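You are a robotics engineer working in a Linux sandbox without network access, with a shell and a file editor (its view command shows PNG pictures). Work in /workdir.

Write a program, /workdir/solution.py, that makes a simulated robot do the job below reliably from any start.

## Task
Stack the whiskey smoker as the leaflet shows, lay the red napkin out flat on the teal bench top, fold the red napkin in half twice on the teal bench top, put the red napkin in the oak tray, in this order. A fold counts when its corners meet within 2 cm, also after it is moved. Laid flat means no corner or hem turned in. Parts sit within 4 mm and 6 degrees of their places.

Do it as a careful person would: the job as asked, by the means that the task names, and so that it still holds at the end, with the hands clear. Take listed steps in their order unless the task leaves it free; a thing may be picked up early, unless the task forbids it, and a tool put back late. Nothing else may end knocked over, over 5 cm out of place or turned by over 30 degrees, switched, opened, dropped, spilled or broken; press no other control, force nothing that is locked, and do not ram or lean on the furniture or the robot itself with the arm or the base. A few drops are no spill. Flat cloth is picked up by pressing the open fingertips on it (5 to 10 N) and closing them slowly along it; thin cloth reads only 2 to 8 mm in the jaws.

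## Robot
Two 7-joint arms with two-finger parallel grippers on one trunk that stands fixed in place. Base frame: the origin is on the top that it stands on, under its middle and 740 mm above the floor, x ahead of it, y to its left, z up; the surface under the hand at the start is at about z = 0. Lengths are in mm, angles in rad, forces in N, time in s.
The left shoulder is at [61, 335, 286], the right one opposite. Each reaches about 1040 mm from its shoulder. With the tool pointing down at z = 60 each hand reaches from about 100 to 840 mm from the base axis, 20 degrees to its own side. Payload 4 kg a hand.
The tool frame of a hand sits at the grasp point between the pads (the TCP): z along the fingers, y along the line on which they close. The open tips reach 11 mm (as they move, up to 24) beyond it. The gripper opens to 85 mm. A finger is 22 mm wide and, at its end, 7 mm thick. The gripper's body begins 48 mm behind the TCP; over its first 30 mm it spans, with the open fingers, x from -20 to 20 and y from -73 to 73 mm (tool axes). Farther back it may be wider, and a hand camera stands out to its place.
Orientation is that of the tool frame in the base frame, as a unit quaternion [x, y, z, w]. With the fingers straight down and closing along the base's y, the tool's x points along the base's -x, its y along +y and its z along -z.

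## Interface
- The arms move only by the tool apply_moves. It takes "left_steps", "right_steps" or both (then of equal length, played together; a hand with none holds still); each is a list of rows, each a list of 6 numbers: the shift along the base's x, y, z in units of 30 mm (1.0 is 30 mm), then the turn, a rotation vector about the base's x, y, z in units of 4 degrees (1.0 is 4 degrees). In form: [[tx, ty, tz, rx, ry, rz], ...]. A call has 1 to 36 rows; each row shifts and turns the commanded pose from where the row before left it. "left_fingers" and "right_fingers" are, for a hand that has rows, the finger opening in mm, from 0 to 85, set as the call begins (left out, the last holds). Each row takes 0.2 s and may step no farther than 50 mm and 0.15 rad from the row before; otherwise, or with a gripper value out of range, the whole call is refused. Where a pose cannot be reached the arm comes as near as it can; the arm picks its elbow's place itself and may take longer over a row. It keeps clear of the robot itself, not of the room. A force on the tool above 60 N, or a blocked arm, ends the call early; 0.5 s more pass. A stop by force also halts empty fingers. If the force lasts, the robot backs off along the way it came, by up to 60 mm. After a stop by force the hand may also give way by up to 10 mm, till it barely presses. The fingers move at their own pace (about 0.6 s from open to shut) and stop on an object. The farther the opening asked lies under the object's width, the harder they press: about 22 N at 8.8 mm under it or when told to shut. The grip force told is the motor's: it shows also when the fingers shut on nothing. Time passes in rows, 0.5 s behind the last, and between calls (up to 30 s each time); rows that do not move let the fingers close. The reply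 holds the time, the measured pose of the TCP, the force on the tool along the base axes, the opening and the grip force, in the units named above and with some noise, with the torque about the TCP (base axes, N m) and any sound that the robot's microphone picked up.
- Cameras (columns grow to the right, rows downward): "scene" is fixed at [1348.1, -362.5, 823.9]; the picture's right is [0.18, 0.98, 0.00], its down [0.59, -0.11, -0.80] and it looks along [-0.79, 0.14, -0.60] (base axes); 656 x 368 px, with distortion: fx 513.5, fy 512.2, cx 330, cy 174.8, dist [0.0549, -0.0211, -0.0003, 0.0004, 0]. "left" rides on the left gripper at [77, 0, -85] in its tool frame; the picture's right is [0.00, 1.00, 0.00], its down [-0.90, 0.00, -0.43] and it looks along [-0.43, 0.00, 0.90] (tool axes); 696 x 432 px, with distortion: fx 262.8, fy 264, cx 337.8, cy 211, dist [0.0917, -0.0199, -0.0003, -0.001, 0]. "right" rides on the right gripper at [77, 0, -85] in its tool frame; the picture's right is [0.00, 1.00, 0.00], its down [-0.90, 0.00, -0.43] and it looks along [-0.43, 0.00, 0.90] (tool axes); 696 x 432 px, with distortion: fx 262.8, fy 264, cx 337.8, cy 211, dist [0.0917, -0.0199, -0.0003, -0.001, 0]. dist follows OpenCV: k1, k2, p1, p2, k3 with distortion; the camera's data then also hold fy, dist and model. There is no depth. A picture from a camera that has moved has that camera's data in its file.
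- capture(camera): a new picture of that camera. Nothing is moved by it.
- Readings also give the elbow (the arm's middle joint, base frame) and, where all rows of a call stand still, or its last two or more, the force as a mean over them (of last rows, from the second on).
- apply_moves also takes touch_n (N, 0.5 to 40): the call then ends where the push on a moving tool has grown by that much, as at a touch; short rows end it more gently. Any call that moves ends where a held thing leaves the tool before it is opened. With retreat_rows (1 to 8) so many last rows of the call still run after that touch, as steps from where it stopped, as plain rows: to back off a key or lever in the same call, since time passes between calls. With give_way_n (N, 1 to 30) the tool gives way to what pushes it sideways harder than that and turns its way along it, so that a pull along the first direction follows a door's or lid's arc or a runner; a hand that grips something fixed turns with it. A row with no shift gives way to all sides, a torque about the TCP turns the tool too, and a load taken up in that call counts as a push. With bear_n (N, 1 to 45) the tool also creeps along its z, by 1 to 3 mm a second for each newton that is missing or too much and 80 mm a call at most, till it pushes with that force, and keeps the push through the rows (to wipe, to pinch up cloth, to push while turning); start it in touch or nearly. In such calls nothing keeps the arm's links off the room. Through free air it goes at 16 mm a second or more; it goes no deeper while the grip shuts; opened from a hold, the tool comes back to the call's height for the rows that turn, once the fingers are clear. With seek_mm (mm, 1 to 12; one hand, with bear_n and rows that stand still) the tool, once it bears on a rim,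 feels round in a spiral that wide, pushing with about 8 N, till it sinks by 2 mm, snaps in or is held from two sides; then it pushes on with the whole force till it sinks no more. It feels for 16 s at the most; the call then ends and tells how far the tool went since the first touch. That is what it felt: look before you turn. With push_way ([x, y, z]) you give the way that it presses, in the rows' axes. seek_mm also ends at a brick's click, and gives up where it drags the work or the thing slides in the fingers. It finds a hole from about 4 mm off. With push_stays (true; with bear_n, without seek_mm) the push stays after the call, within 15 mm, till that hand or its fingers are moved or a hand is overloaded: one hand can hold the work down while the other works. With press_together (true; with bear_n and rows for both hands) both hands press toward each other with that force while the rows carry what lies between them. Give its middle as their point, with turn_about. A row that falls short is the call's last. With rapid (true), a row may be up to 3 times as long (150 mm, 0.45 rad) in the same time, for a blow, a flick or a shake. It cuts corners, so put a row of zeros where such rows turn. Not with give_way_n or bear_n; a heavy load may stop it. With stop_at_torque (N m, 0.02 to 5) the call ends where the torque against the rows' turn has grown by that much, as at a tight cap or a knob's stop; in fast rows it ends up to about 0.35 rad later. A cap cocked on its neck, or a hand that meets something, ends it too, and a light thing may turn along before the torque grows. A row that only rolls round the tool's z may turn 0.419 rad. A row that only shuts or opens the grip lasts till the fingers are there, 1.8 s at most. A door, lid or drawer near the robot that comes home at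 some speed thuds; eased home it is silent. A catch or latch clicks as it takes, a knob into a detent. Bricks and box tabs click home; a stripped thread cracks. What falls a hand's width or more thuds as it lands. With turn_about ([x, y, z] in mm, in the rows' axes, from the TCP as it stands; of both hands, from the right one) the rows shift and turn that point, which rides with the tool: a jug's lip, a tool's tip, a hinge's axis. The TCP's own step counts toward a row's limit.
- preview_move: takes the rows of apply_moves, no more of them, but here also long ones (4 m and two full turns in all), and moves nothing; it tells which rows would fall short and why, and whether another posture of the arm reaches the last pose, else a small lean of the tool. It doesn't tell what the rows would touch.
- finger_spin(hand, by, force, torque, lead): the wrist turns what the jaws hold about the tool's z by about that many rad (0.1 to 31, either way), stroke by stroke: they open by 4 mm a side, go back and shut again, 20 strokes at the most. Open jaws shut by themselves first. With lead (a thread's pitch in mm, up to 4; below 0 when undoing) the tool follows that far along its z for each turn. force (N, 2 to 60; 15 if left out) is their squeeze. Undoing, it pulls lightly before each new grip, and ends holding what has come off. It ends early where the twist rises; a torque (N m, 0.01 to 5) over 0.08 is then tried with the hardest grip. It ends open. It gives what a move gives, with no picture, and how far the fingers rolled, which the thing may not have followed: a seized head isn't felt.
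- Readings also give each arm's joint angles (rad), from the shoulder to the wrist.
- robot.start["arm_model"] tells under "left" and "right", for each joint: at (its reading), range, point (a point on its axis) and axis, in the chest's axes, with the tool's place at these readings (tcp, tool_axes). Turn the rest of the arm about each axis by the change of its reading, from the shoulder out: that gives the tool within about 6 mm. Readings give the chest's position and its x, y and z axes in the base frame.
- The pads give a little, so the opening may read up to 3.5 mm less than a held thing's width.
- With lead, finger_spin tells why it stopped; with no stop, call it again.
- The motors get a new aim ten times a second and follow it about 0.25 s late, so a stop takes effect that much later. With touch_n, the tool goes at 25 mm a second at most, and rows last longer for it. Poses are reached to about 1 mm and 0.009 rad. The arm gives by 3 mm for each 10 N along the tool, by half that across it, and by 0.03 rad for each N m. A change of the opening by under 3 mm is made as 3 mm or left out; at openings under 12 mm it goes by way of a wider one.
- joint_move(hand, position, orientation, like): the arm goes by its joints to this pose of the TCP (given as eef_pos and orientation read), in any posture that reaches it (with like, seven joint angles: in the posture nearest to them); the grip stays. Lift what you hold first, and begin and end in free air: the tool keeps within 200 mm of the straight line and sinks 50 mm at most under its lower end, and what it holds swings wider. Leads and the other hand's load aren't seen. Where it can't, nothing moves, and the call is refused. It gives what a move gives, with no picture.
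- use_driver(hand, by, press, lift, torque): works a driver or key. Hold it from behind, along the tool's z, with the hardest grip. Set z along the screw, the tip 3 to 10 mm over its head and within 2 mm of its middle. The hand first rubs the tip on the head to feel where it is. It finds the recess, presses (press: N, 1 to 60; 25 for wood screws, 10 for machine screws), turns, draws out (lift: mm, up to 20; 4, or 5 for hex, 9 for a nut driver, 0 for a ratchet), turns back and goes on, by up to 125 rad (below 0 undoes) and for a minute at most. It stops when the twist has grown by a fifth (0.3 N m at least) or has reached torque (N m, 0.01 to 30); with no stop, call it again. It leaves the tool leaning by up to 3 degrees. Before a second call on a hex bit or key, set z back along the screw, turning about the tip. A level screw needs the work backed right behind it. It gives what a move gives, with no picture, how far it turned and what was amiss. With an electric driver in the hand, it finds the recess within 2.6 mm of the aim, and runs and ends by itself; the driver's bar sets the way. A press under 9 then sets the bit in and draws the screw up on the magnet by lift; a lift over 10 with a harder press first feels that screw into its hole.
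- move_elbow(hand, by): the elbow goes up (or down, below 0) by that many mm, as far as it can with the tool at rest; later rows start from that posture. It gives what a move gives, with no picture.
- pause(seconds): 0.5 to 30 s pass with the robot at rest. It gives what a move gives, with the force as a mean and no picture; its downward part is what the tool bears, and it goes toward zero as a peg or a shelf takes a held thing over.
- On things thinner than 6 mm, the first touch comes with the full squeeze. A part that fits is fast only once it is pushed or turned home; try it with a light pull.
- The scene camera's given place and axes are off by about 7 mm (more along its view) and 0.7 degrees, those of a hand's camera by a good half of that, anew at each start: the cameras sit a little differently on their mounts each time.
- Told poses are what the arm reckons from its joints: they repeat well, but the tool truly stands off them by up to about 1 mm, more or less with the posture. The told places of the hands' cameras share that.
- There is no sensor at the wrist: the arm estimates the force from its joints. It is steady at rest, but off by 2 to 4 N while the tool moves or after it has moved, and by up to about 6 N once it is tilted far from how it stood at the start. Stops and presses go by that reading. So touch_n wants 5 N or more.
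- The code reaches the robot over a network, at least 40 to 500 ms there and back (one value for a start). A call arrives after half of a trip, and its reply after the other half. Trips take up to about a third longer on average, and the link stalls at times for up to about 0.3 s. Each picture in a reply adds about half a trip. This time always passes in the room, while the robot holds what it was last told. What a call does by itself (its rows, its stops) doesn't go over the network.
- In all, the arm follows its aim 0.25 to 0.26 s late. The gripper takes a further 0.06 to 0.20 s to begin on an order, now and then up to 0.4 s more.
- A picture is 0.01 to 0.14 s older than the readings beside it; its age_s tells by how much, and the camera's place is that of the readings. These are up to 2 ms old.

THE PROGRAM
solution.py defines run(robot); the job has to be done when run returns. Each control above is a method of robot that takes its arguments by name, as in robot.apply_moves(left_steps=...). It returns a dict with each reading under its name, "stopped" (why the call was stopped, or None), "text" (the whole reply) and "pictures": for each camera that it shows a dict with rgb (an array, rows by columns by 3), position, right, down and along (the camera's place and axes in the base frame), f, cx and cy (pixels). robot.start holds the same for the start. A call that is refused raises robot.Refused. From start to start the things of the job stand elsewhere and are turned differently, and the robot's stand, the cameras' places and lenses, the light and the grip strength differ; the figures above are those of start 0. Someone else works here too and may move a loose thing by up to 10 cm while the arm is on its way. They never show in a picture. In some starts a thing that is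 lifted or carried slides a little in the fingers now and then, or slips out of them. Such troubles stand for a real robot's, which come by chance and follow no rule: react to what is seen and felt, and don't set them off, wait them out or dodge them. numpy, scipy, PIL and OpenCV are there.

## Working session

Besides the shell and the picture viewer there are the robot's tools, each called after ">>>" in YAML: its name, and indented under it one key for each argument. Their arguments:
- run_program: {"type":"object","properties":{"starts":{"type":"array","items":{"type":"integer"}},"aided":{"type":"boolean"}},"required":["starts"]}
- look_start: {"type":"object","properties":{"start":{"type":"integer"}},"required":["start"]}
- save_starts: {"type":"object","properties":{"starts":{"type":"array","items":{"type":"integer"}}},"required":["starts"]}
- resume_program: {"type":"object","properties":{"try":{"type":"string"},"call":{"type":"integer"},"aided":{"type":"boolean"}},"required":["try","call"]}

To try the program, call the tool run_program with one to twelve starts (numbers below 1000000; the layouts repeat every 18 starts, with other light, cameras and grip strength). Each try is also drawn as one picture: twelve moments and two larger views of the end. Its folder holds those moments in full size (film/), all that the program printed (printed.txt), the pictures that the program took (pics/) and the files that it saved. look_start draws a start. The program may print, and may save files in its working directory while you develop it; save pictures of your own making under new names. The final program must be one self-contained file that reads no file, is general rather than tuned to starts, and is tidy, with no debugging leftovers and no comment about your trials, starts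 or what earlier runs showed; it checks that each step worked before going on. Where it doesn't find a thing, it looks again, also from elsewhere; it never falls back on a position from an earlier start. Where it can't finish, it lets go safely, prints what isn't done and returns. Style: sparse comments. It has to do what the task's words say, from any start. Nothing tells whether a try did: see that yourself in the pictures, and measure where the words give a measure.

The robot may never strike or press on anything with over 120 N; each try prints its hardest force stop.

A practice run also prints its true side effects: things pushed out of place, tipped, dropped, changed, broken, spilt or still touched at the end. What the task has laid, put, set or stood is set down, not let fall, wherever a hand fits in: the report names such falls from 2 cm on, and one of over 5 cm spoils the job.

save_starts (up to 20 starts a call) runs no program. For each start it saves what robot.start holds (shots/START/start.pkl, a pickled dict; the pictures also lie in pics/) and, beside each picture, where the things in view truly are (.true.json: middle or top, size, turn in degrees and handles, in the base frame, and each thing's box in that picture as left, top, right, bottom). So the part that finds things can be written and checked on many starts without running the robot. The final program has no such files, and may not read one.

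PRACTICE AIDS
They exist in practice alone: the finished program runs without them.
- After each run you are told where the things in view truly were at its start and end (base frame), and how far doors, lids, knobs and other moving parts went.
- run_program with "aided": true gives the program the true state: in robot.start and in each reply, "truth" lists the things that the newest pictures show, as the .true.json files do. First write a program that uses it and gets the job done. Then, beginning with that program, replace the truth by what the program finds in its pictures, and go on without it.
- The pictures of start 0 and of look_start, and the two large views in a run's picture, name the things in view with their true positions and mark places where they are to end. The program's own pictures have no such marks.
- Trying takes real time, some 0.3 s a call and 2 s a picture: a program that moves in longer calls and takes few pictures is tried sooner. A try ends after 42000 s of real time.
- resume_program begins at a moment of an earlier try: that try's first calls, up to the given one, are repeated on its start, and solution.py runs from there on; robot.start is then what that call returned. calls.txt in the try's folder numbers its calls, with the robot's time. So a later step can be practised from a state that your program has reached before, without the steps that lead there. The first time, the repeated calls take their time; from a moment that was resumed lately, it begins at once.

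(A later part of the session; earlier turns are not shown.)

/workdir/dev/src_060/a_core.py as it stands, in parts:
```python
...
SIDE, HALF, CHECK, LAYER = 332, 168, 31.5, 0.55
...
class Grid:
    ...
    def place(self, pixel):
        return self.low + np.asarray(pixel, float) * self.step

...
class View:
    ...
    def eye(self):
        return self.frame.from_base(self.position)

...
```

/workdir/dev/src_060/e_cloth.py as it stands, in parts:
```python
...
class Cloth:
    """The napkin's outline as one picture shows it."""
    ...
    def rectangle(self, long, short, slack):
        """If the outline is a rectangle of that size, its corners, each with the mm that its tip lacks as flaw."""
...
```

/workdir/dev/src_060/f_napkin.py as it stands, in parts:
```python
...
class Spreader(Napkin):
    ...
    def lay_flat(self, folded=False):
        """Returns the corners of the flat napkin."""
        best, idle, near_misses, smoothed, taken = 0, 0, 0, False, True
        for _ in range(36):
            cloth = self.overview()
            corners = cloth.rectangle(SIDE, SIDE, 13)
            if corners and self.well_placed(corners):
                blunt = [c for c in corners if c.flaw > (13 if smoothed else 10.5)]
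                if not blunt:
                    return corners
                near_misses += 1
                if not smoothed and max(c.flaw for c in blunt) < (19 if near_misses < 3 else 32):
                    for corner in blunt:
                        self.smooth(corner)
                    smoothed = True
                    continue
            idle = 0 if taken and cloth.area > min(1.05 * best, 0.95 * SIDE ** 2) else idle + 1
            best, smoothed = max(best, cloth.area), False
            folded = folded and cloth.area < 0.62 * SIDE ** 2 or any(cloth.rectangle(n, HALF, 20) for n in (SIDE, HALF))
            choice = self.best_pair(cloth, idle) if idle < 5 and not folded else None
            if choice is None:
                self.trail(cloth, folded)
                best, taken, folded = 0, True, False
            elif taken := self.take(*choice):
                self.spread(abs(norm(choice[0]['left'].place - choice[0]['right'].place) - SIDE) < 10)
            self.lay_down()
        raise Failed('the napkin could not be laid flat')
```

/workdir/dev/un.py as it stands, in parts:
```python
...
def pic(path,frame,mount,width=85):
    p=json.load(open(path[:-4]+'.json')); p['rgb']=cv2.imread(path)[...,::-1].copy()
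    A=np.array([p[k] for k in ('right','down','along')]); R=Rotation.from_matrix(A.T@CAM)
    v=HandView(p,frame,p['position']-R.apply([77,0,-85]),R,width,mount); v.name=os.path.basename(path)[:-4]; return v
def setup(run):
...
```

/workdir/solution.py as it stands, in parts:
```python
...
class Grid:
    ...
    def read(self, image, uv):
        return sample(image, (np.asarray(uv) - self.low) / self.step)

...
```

View /workdir/view/a.png

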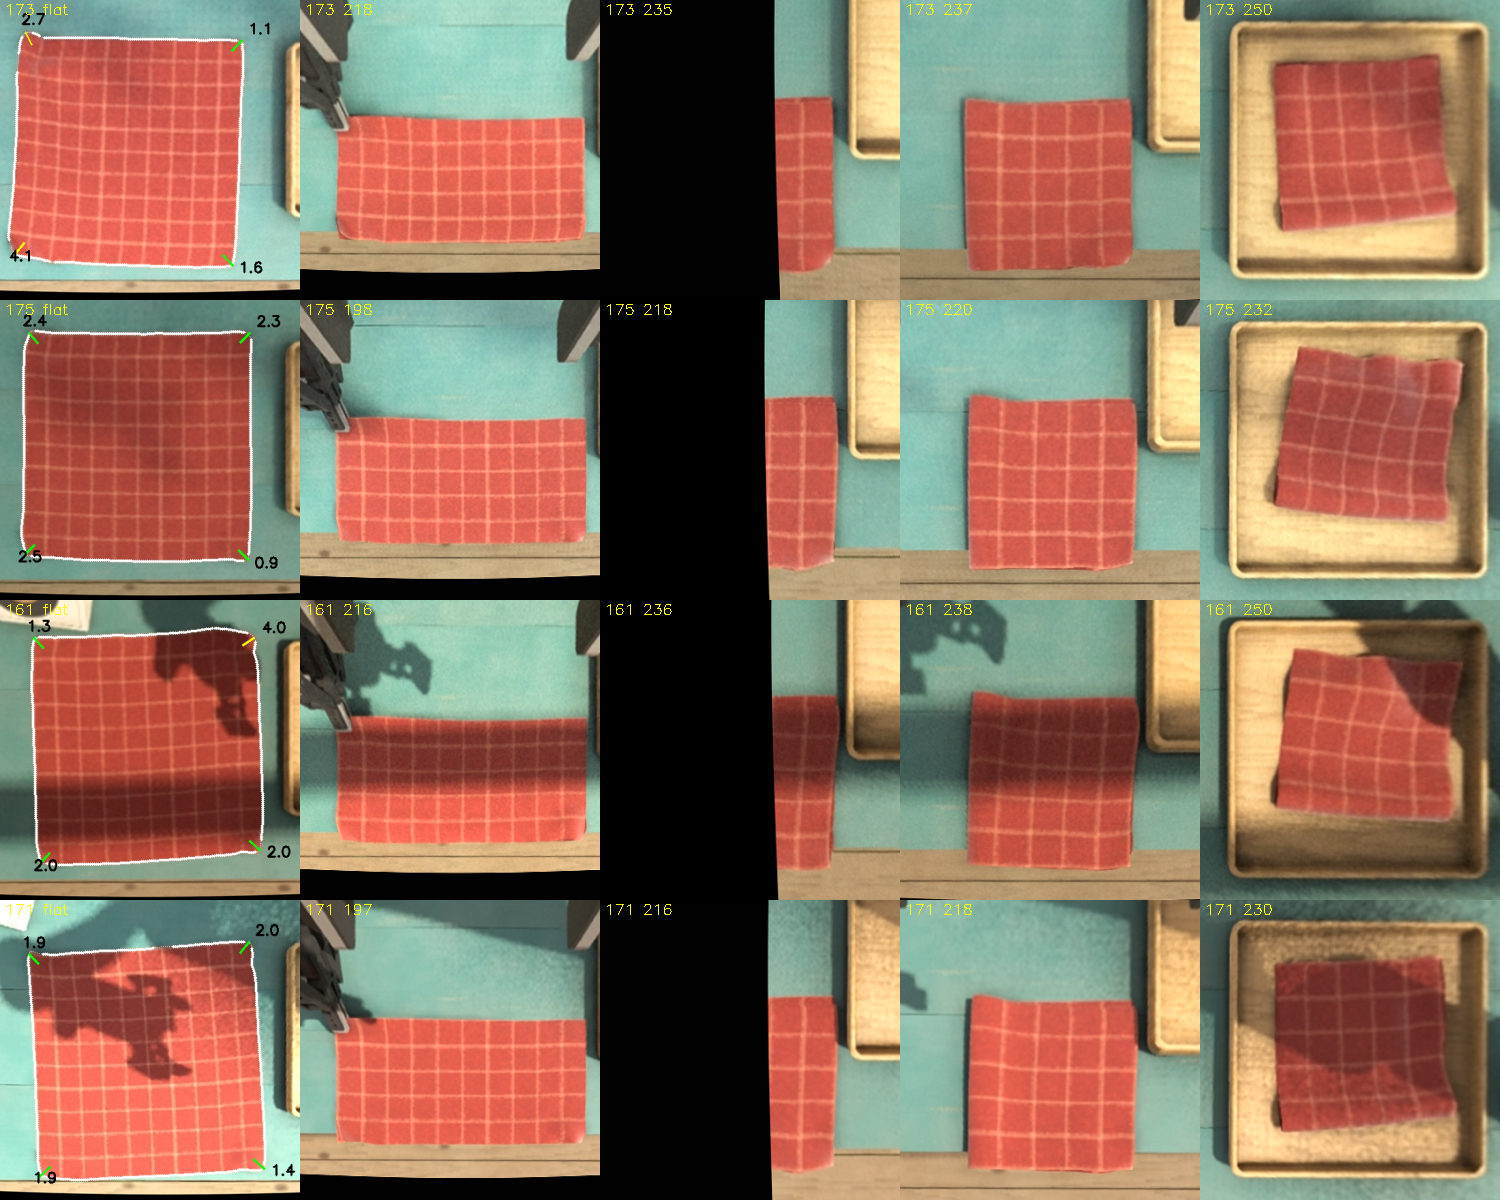

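```bash
cd /workdir; cat > dev/t49.py <<'E'
from un import *
for run in sys.argv[1:]:
    a,b,R,L=setup(run)
    ov=[r for r in R if r>L[4] and pic(r,a.frame,a.mount['right']).eye[2]>490]
    def flat(r):
        k=Cloth(pic(r,a.frame,a.mount['right'])).rectangle(SIDE,SIDE,13)
        return k and [round(x.flaw,1) for x in sorted(k,key=lambda x:(x.place[1]>0,x.place[0]))]
    l=[x for x in L if x>ov[-1]][0]
    k=Cloth(pic(l,a.frame,a.mount['left']),(12,b.front-110),270,3).rectangle(SIDE,HALF,20)
    f=lambda v:v and [float(x) for x in v]
    print(run[-3:],'before',f(flat(ov[-2])),'flat',f(flat(ov[-1])),'fold1',k and f([round(x.flaw,1) for x in sorted(k,key=lambda x:(x.place[1]>b.front-70,x.place[0]))]),flush=True)
E
cd dev; export OMP_NUM_THREADS=1 OPENBLAS_NUM_THREADS=1; (timeout 100 python3 t49.py 060_start{173,166,167,168,169,170,171,172,174,175,176,177} > /tmp/a.txt &  timeout 100 python3 t49.py 059_start{155,158,165,157,161,154,156,159,160,162,163,164} > /tmp/b.txt; wait); cat /tmp/a.txt /tmp/b.txt
```

```text
173 before [4.3, 5.2, 14.9, 5.0] flat [3.9, 5.5, 10.7, 5.2] fold1 [11.2, 2.7, 4.0, 6.3]
166 before [3.4, 11.2, 7.2, 1.0] flat [3.1, 4.3, 7.5, 0.2] fold1 [9.8, 2.4, 3.6, 3.6]
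167 before [16.4, 7.4, 2.5, 6.4] flat [4.4, 7.5, 2.2, 6.2] fold1 [13.5, 3.8, 1.4, 7.2]
168 before [6.4, 12.6, 7.2, 1.2] flat [7.0, 5.4, 6.6, 1.8] fold1 [11.9, 3.6, 5.2, 3.1]
169 before [7.8, 11.9, 6.2, 1.7] flat [7.6, 4.8, 6.3, 1.6] fold1 [15.1, 3.3, 4.1, 3.4]
170 before [6.1, 12.8, 9.3, 1.6] flat [5.6, 6.3, 9.4, 2.1] fold1 [10.4, 2.0, 3.4, 5.8]
171 before [0.7, 11.1, 7.2, 1.5] flat [1.0, 3.7, 7.1, 2.4] fold1 [11.1, 2.0, 1.3, 5.6]
172 before [3.8, 11.7, 6.4, 3.4] flat [3.9, 4.5, 6.2, 3.0] fold1 [10.4, 2.9, 3.9, 5.7]
174 before [8.7, 11.7, 7.7, 1.0] flat [8.7, 4.6, 7.4, 0.7] fold1 [11.5, 2.8, 4.4, 1.6]
175 before [7.8, 11.9, 7.8, 1.0] flat [7.4, 5.1, 7.8, 1.0] fold1 [12.1, 2.9, 5.2, 5.4]
176 before [23.5, 7.6, 2.1, 1.6] flat [10.0, 6.3, 5.1, 0.7] fold1 [13.3, 2.5, 0.9, 0.6]
177 before [8.2, 12.7, 8.1, 0.5] flat [8.2, 4.7, 7.8, 0.5] fold1 [8.2, 2.9, 6.0, 5.3]
155 before [10.9, 10.6, 7.3, 1.3] flat [5.8, 10.7, 7.8, 1.4] fold1 [12.6, 2.5, 8.3, 4.9]
158 before [11.0, 10.9, 4.0, 14.2] flat [12.2, 7.8, 4.6, 6.0] fold1 [8.7, 2.1, 4.0, 2.8]
165 before None flat [1.7, 9.6, 5.8, 8.0] fold1 [12.5, 3.5, 2.8, 3.4]
157 before [5.3, 14.0, 9.0, 2.7] flat [5.9, 6.8, 8.9, 3.1] fold1 [8.3, 3.3, 4.6, 6.7]
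161 before None flat [4.1, 8.2, 7.7, 2.7] fold1 [11.6, 3.0, 7.9, 4.6]
154 before [5.8, 13.1, 6.9, 3.9] flat [5.5, 5.6, 6.9, 4.0] fold1 [10.9, 3.8, 5.7, 4.4]
156 before [10.7, 8.0, 3.5, 8.1] flat [3.2, 7.8, 2.9, 7.3] fold1 [10.7, 2.2, 4.2, 3.4]
159 before [26.0, 6.5, 3.5, 7.2] flat [4.7, 6.5, 3.7, 7.2] fold1 [9.6, 1.8, 4.2, 3.9]
160 before [4.0, 12.1, 4.9, 3.3] flat [4.2, 5.1, 5.2, 3.4] fold1 [9.2, 1.8, 3.3, 3.8]
162 before [4.3, 12.2, 6.1, 1.3] flat [4.7, 5.1, 6.7, 1.1] fold1 [10.3, 2.7, 3.3, 3.5]
163 before None flat [7.9, 8.9, 5.0, 2.1] fold1 [13.0, 4.7, 5.0, 2.2]
164 before [5.1, 16.3, 6.8, 1.1] flat None fold1 [9.1, 2.8, 4.2, 4.0]
```

```bash
cd /workdir; python3 - <<'E'
p='src/f_napkin.py'; s=open(p).read()
old='''                blunt = [c for c in corners if c.flaw > (13 if smoothed else 10.5)]
'''
new='''                # Pinching may leave the back corners with humps that no stroke takes out.
                humps = smoothed and near_misses > 2
                blunt = [c for c in corners if c.flaw > (13 if humps and c.place[1] < cloth.middle[1] else 10)]
'''
assert s.count(old)==1; open(p,'w').write(s.replace(old,new))
E
cat src/[a-z]_*.py > solution.py; python3 dev/names.py; awk 'length>120' solution.py | wc -l; python3 -c "import solution"; diff <(cat dev/src_060/[a-z]_*.py) solution.py
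```

```text
undefined: [] unused: []
unknown attrs: [] unused defs: ['misses', 'pusher']
0
1431c1431,1433
<                 blunt = [c for c in corners if c.flaw > (13 if smoothed else 10.5)]
---
>                 # Pinching may leave the back corners with humps that no stroke takes out.
>                 humps = smoothed and near_misses > 2
>                 blunt = [c for c in corners if c.flaw > (13 if humps and c.place[1] < cloth.middle[1] else 10)]
```

>>> run_program:
  starts: [178,179,180,181,182,183]

```text
start 178: the program ran to its end; ended at 407 s after 207 calls; force stops 0; side effects: none; picture: runs/061_start178/film.png
truly, at the start (base frame, mm): slate coaster middle [662.0, -182.0, 9.0], turned 110.0 degrees; tasting glass middle [762.0, -348.0, 33.0], turned 119.0 degrees; smoker chimney middle [638.0, -471.0, 18.0], turned 158.0 degrees; chip basket middle [429.0, -332.0, 12.0], turned 121.0 degrees; smoker lid middle [466.0, -236.0, 16.0], turned 144.0 degrees; red napkin middle [398.0, -69.0, 21.0], its own corners [[453.0, -134.0, 1.0], [340.0, -124.0, 1.0], [337.0, 47.0, 1.0], [497.0, -27.0, 1.0]], 31% lying open; teal bench top top [318.0, -177.0, 0.0], turned 135.0 degrees; leaflet middle [401.0, -543.0, 133.0], turned 144.0 degrees; oak tray middle [173.0, 152.0, 13.0], turned 135.0 degrees
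truly, at the end (base frame, mm): slate coaster middle [706.0, -228.0, 9.0], turned 112.0 degrees; tasting glass middle [706.0, -227.0, 44.0], turned 139.0 degrees; smoker chimney middle [706.0, -227.0, 87.0], turned -172.0 degrees; smoker lid middle [706.0, -226.0, 121.0], turned 140.0 degrees; red napkin middle [153.0, 147.0, 9.0], its own corners [[43.0, 146.0, 16.0], [43.0, 145.0, 7.0], [47.0, 143.0, 9.0], [46.0, 147.0, 14.0]], 25% lying open; teal bench top top [318.0, -177.0, 0.0], turned 135.0 degrees; tray top [173.0, 152.0, 6.0], turned 135.0 degrees; oak tray middle [173.0, 152.0, 13.0], turned 135.0 degrees; leaflet middle [401.0, -543.0, 133.0], turned 144.0 degrees
done

start 179: the program ran to its end; ended at 568 s after 308 calls; force stops 0; side effects: none; picture: runs/061_start179/film.png
truly, at the start (base frame, mm): slate coaster middle [623.0, -128.0, 9.0], turned 158.0 degrees; tasting glass middle [736.0, -229.0, 33.0], turned 124.0 degrees; smoker chimney middle [683.0, -404.0, 18.0], turned 156.0 degrees; chip basket middle [641.0, -323.0, 12.0], turned 97.0 degrees; smoker lid middle [551.0, -269.0, 16.0], turned 104.0 degrees; red napkin middle [398.0, -69.0, 21.0], its own corners [[453.0, -134.0, 1.0], [340.0, -124.0, 1.0], [337.0, 47.0, 1.0], [497.0, -27.0, 1.0]], 31% lying open; teal bench top top [318.0, -177.0, 0.0], turned 135.0 degrees; tray top [173.0, 152.0, 6.0], turned 135.0 degrees; leaflet middle [413.0, -463.0, 133.0], turned 128.0 degrees
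truly, at the end (base frame, mm): slate coaster middle [719.0, -222.0, 9.0], turned 157.0 degrees; tasting glass middle [718.0, -221.0, 44.0], turned 134.0 degrees; smoker chimney middle [719.0, -221.0, 87.0], turned 172.0 degrees; smoker lid middle [719.0, -221.0, 121.0], turned 106.0 degrees; red napkin middle [154.0, 146.0, 9.0], its own corners [[43.0, 144.0, 7.0], [46.0, 142.0, 16.0], [46.0, 144.0, 17.0], [45.0, 144.0, 19.0]], 25% lying open; teal bench top top [318.0, -177.0, 0.0], turned 135.0 degrees; tray top [173.0, 152.0, 6.0], turned 135.0 degrees; oak tray middle [173.0, 152.0, 13.0], turned 135.0 degrees; leaflet middle [404.0, -470.0, 133.0], turned 130.0 degrees
done

start 180: the program ran to its end; ended at 441 s after 219 calls; force stops 0; side effects: none; picture: runs/061_start180/film.png
truly, at the start (base frame, mm): slate coaster middle [655.0, -147.0, 9.0], turned 132.0 degrees; tasting glass middle [657.0, -324.0, 33.0], turned 142.0 degrees; smoker chimney middle [587.0, -459.0, 18.0], turned 145.0 degrees; chip basket middle [500.0, -401.0, 12.0], turned 111.0 degrees; smoker lid middle [518.0, -288.0, 16.0], turned 101.0 degrees; red napkin middle [398.0, -69.0, 21.0], its own corners [[453.0, -134.0, 1.0], [340.0, -124.0, 1.0], [337.0, 47.0, 1.0], [497.0, -27.0, 1.0]], 31% lying open; teal bench top top [318.0, -177.0, 0.0], turned 135.0 degrees; tray top [173.0, 152.0, 6.0], turned 135.0 degrees; leaflet middle [433.0, -564.0, 133.0], turned 133.0 degrees; oak tray middle [173.0, 152.0, 13.0], turned 135.0 degrees
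truly, at the end (base frame, mm): slate coaster middle [720.0, -212.0, 9.0], turned 133.0 degrees; tasting glass middle [719.0, -212.0, 44.0], turned 157.0 degrees; smoker chimney middle [720.0, -212.0, 87.0], turned 169.0 degrees; smoker lid middle [720.0, -213.0, 121.0], turned 105.0 degrees; red napkin middle [157.0, 153.0, 9.0], its own corners [[46.0, 165.0, 15.0], [45.0, 148.0, 7.0], [46.0, 146.0, 7.0], [47.0, 155.0, 18.0]], 27% lying open; teal bench top top [318.0, -177.0, 0.0], turned 135.0 degrees; tray top [173.0, 152.0, 6.0], turned 135.0 degrees; oak tray middle [173.0, 152.0, 13.0], turned 135.0 degrees; leaflet middle [433.0, -564.0, 133.0], turned 133.0 degrees
done

start 181: the program ran to its end; ended at 342 s after 193 calls; force stops 0; side effects: none; picture: runs/061_start181/film.png
truly, at the start (base frame, mm): slate coaster middle [656.0, -227.0, 9.0], turned 155.0 degrees; tasting glass middle [729.0, -394.0, 33.0], turned 121.0 degrees; smoker chimney middle [650.0, -440.0, 18.0], turned 133.0 degrees; chip basket middle [570.0, -326.0, 12.0], turned 152.0 degrees; smoker lid middle [516.0, -246.0, 16.0], turned 134.0 degrees; red napkin middle [398.0, -69.0, 21.0], its own corners [[453.0, -134.0, 1.0], [340.0, -124.0, 1.0], [337.0, 47.0, 1.0], [497.0, -27.0, 1.0]], 31% lying open; teal bench top top [318.0, -177.0, 0.0], turned 135.0 degrees; tray top [173.0, 152.0, 6.0], turned 135.0 degrees; leaflet middle [406.0, -484.0, 133.0], turned 150.0 degrees
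truly, at the end (base frame, mm): slate coaster middle [686.0, -254.0, 9.0], turned 153.0 degrees; tasting glass middle [685.0, -254.0, 44.0], turned 133.0 degrees; smoker chimney middle [686.0, -254.0, 87.0], turned 150.0 degrees; smoker lid middle [686.0, -254.0, 121.0], turned 131.0 degrees; red napkin middle [156.0, 150.0, 9.0], its own corners [[46.0, 162.0, 11.0], [42.0, 143.0, 7.0], [43.0, 145.0, 7.0], [48.0, 158.0, 11.0]], 25% lying open; teal bench top top [318.0, -177.0, 0.0], turned 135.0 degrees; tray top [173.0, 152.0, 6.0], turned 135.0 degrees; oak tray middle [173.0, 152.0, 13.0], turned 135.0 degrees; leaflet middle [406.0, -484.0, 133.0], turned 150.0 degrees
done

start 182: the program ran to its end; ended at 347 s after 201 calls; force stops 0; side effects: none; picture: runs/061_start182/film.png
truly, at the start (base frame, mm): slate coaster middle [586.0, -248.0, 9.0], turned 144.0 degrees; tasting glass middle [740.0, -219.0, 33.0], turned 102.0 degrees; smoker chimney middle [705.0, -340.0, 18.0], turned 163.0 degrees; chip basket middle [564.0, -416.0, 12.0], turned 151.0 degrees; smoker lid middle [467.0, -295.0, 16.0], turned 140.0 degrees; red napkin middle [398.0, -69.0, 21.0], its own corners [[453.0, -134.0, 1.0], [340.0, -124.0, 1.0], [337.0, 47.0, 1.0], [497.0, -27.0, 1.0]], 31% lying open; teal bench top top [318.0, -177.0, 0.0], turned 135.0 degrees; tray top [173.0, 152.0, 6.0], turned 135.0 degrees; leaflet middle [442.0, -504.0, 133.0], turned 134.0 degrees; oak tray middle [173.0, 152.0, 13.0], turned 135.0 degrees
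truly, at the end (base frame, mm): slate coaster middle [602.0, -327.0, 9.0], turned 137.0 degrees; tasting glass middle [602.0, -326.0, 44.0], turned 93.0 degrees; smoker chimney middle [602.0, -325.0, 87.0], turned 165.0 degrees; smoker lid middle [602.0, -325.0, 121.0], turned 105.0 degrees; red napkin middle [159.0, 150.0, 8.0], its own corners [[52.0, 151.0, 15.0], [45.0, 146.0, 7.0], [44.0, 144.0, 7.0], [54.0, 154.0, 10.0]], 25% lying open; teal bench top top [318.0, -177.0, 0.0], turned 135.0 degrees; tray top [173.0, 152.0, 6.0], turned 135.0 degrees; oak tray middle [173.0, 152.0, 13.0], turned 135.0 degrees; leaflet middle [442.0, -504.0, 133.0], turned 134.0 degrees
done

start 183: the program ran to its end; ended at 436 s after 244 calls; force stops 0; side effects: none; picture: runs/061_start183/film.png
truly, at the start (base frame, mm): slate coaster middle [594.0, -215.0, 9.0], turned 125.0 degrees; tasting glass middle [728.0, -304.0, 33.0], turned 160.0 degrees; smoker chimney middle [594.0, -460.0, 18.0], turned 141.0 degrees; chip basket middle [562.0, -324.0, 12.0], turned 134.0 degrees; smoker lid middle [469.0, -297.0, 16.0], turned 124.0 degrees; red napkin middle [398.0, -69.0, 21.0], its own corners [[453.0, -134.0, 1.0], [340.0, -124.0, 1.0], [337.0, 47.0, 1.0], [497.0, -27.0, 1.0]], 31% lying open; teal bench top top [318.0, -177.0, 0.0], turned 135.0 degrees; tray top [173.0, 152.0, 6.0], turned 135.0 degrees; leaflet middle [454.0, -549.0, 133.0], turned 138.0 degrees; oak tray middle [173.0, 152.0, 13.0], turned 135.0 degrees
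truly, at the end (base frame, mm): slate coaster middle [669.0, -268.0, 9.0], turned 130.0 degrees; tasting glass middle [668.0, -267.0, 44.0], turned 177.0 degrees; smoker chimney middle [669.0, -268.0, 87.0], turned 161.0 degrees; smoker lid middle [669.0, -267.0, 121.0], turned 125.0 degrees; red napkin middle [165.0, 144.0, 9.0], its own corners [[56.0, 142.0, 10.0], [52.0, 150.0, 8.0], [55.0, 138.0, 15.0], [78.0, 141.0, 9.0]], 26% lying open; teal bench top top [318.0, -177.0, 0.0], turned 135.0 degrees; tray top [173.0, 152.0, 6.0], turned 135.0 degrees; oak tray middle [173.0, 152.0, 13.0], turned 135.0 degrees; leaflet middle [454.0, -549.0, 133.0], turned 138.0 degrees
done
```

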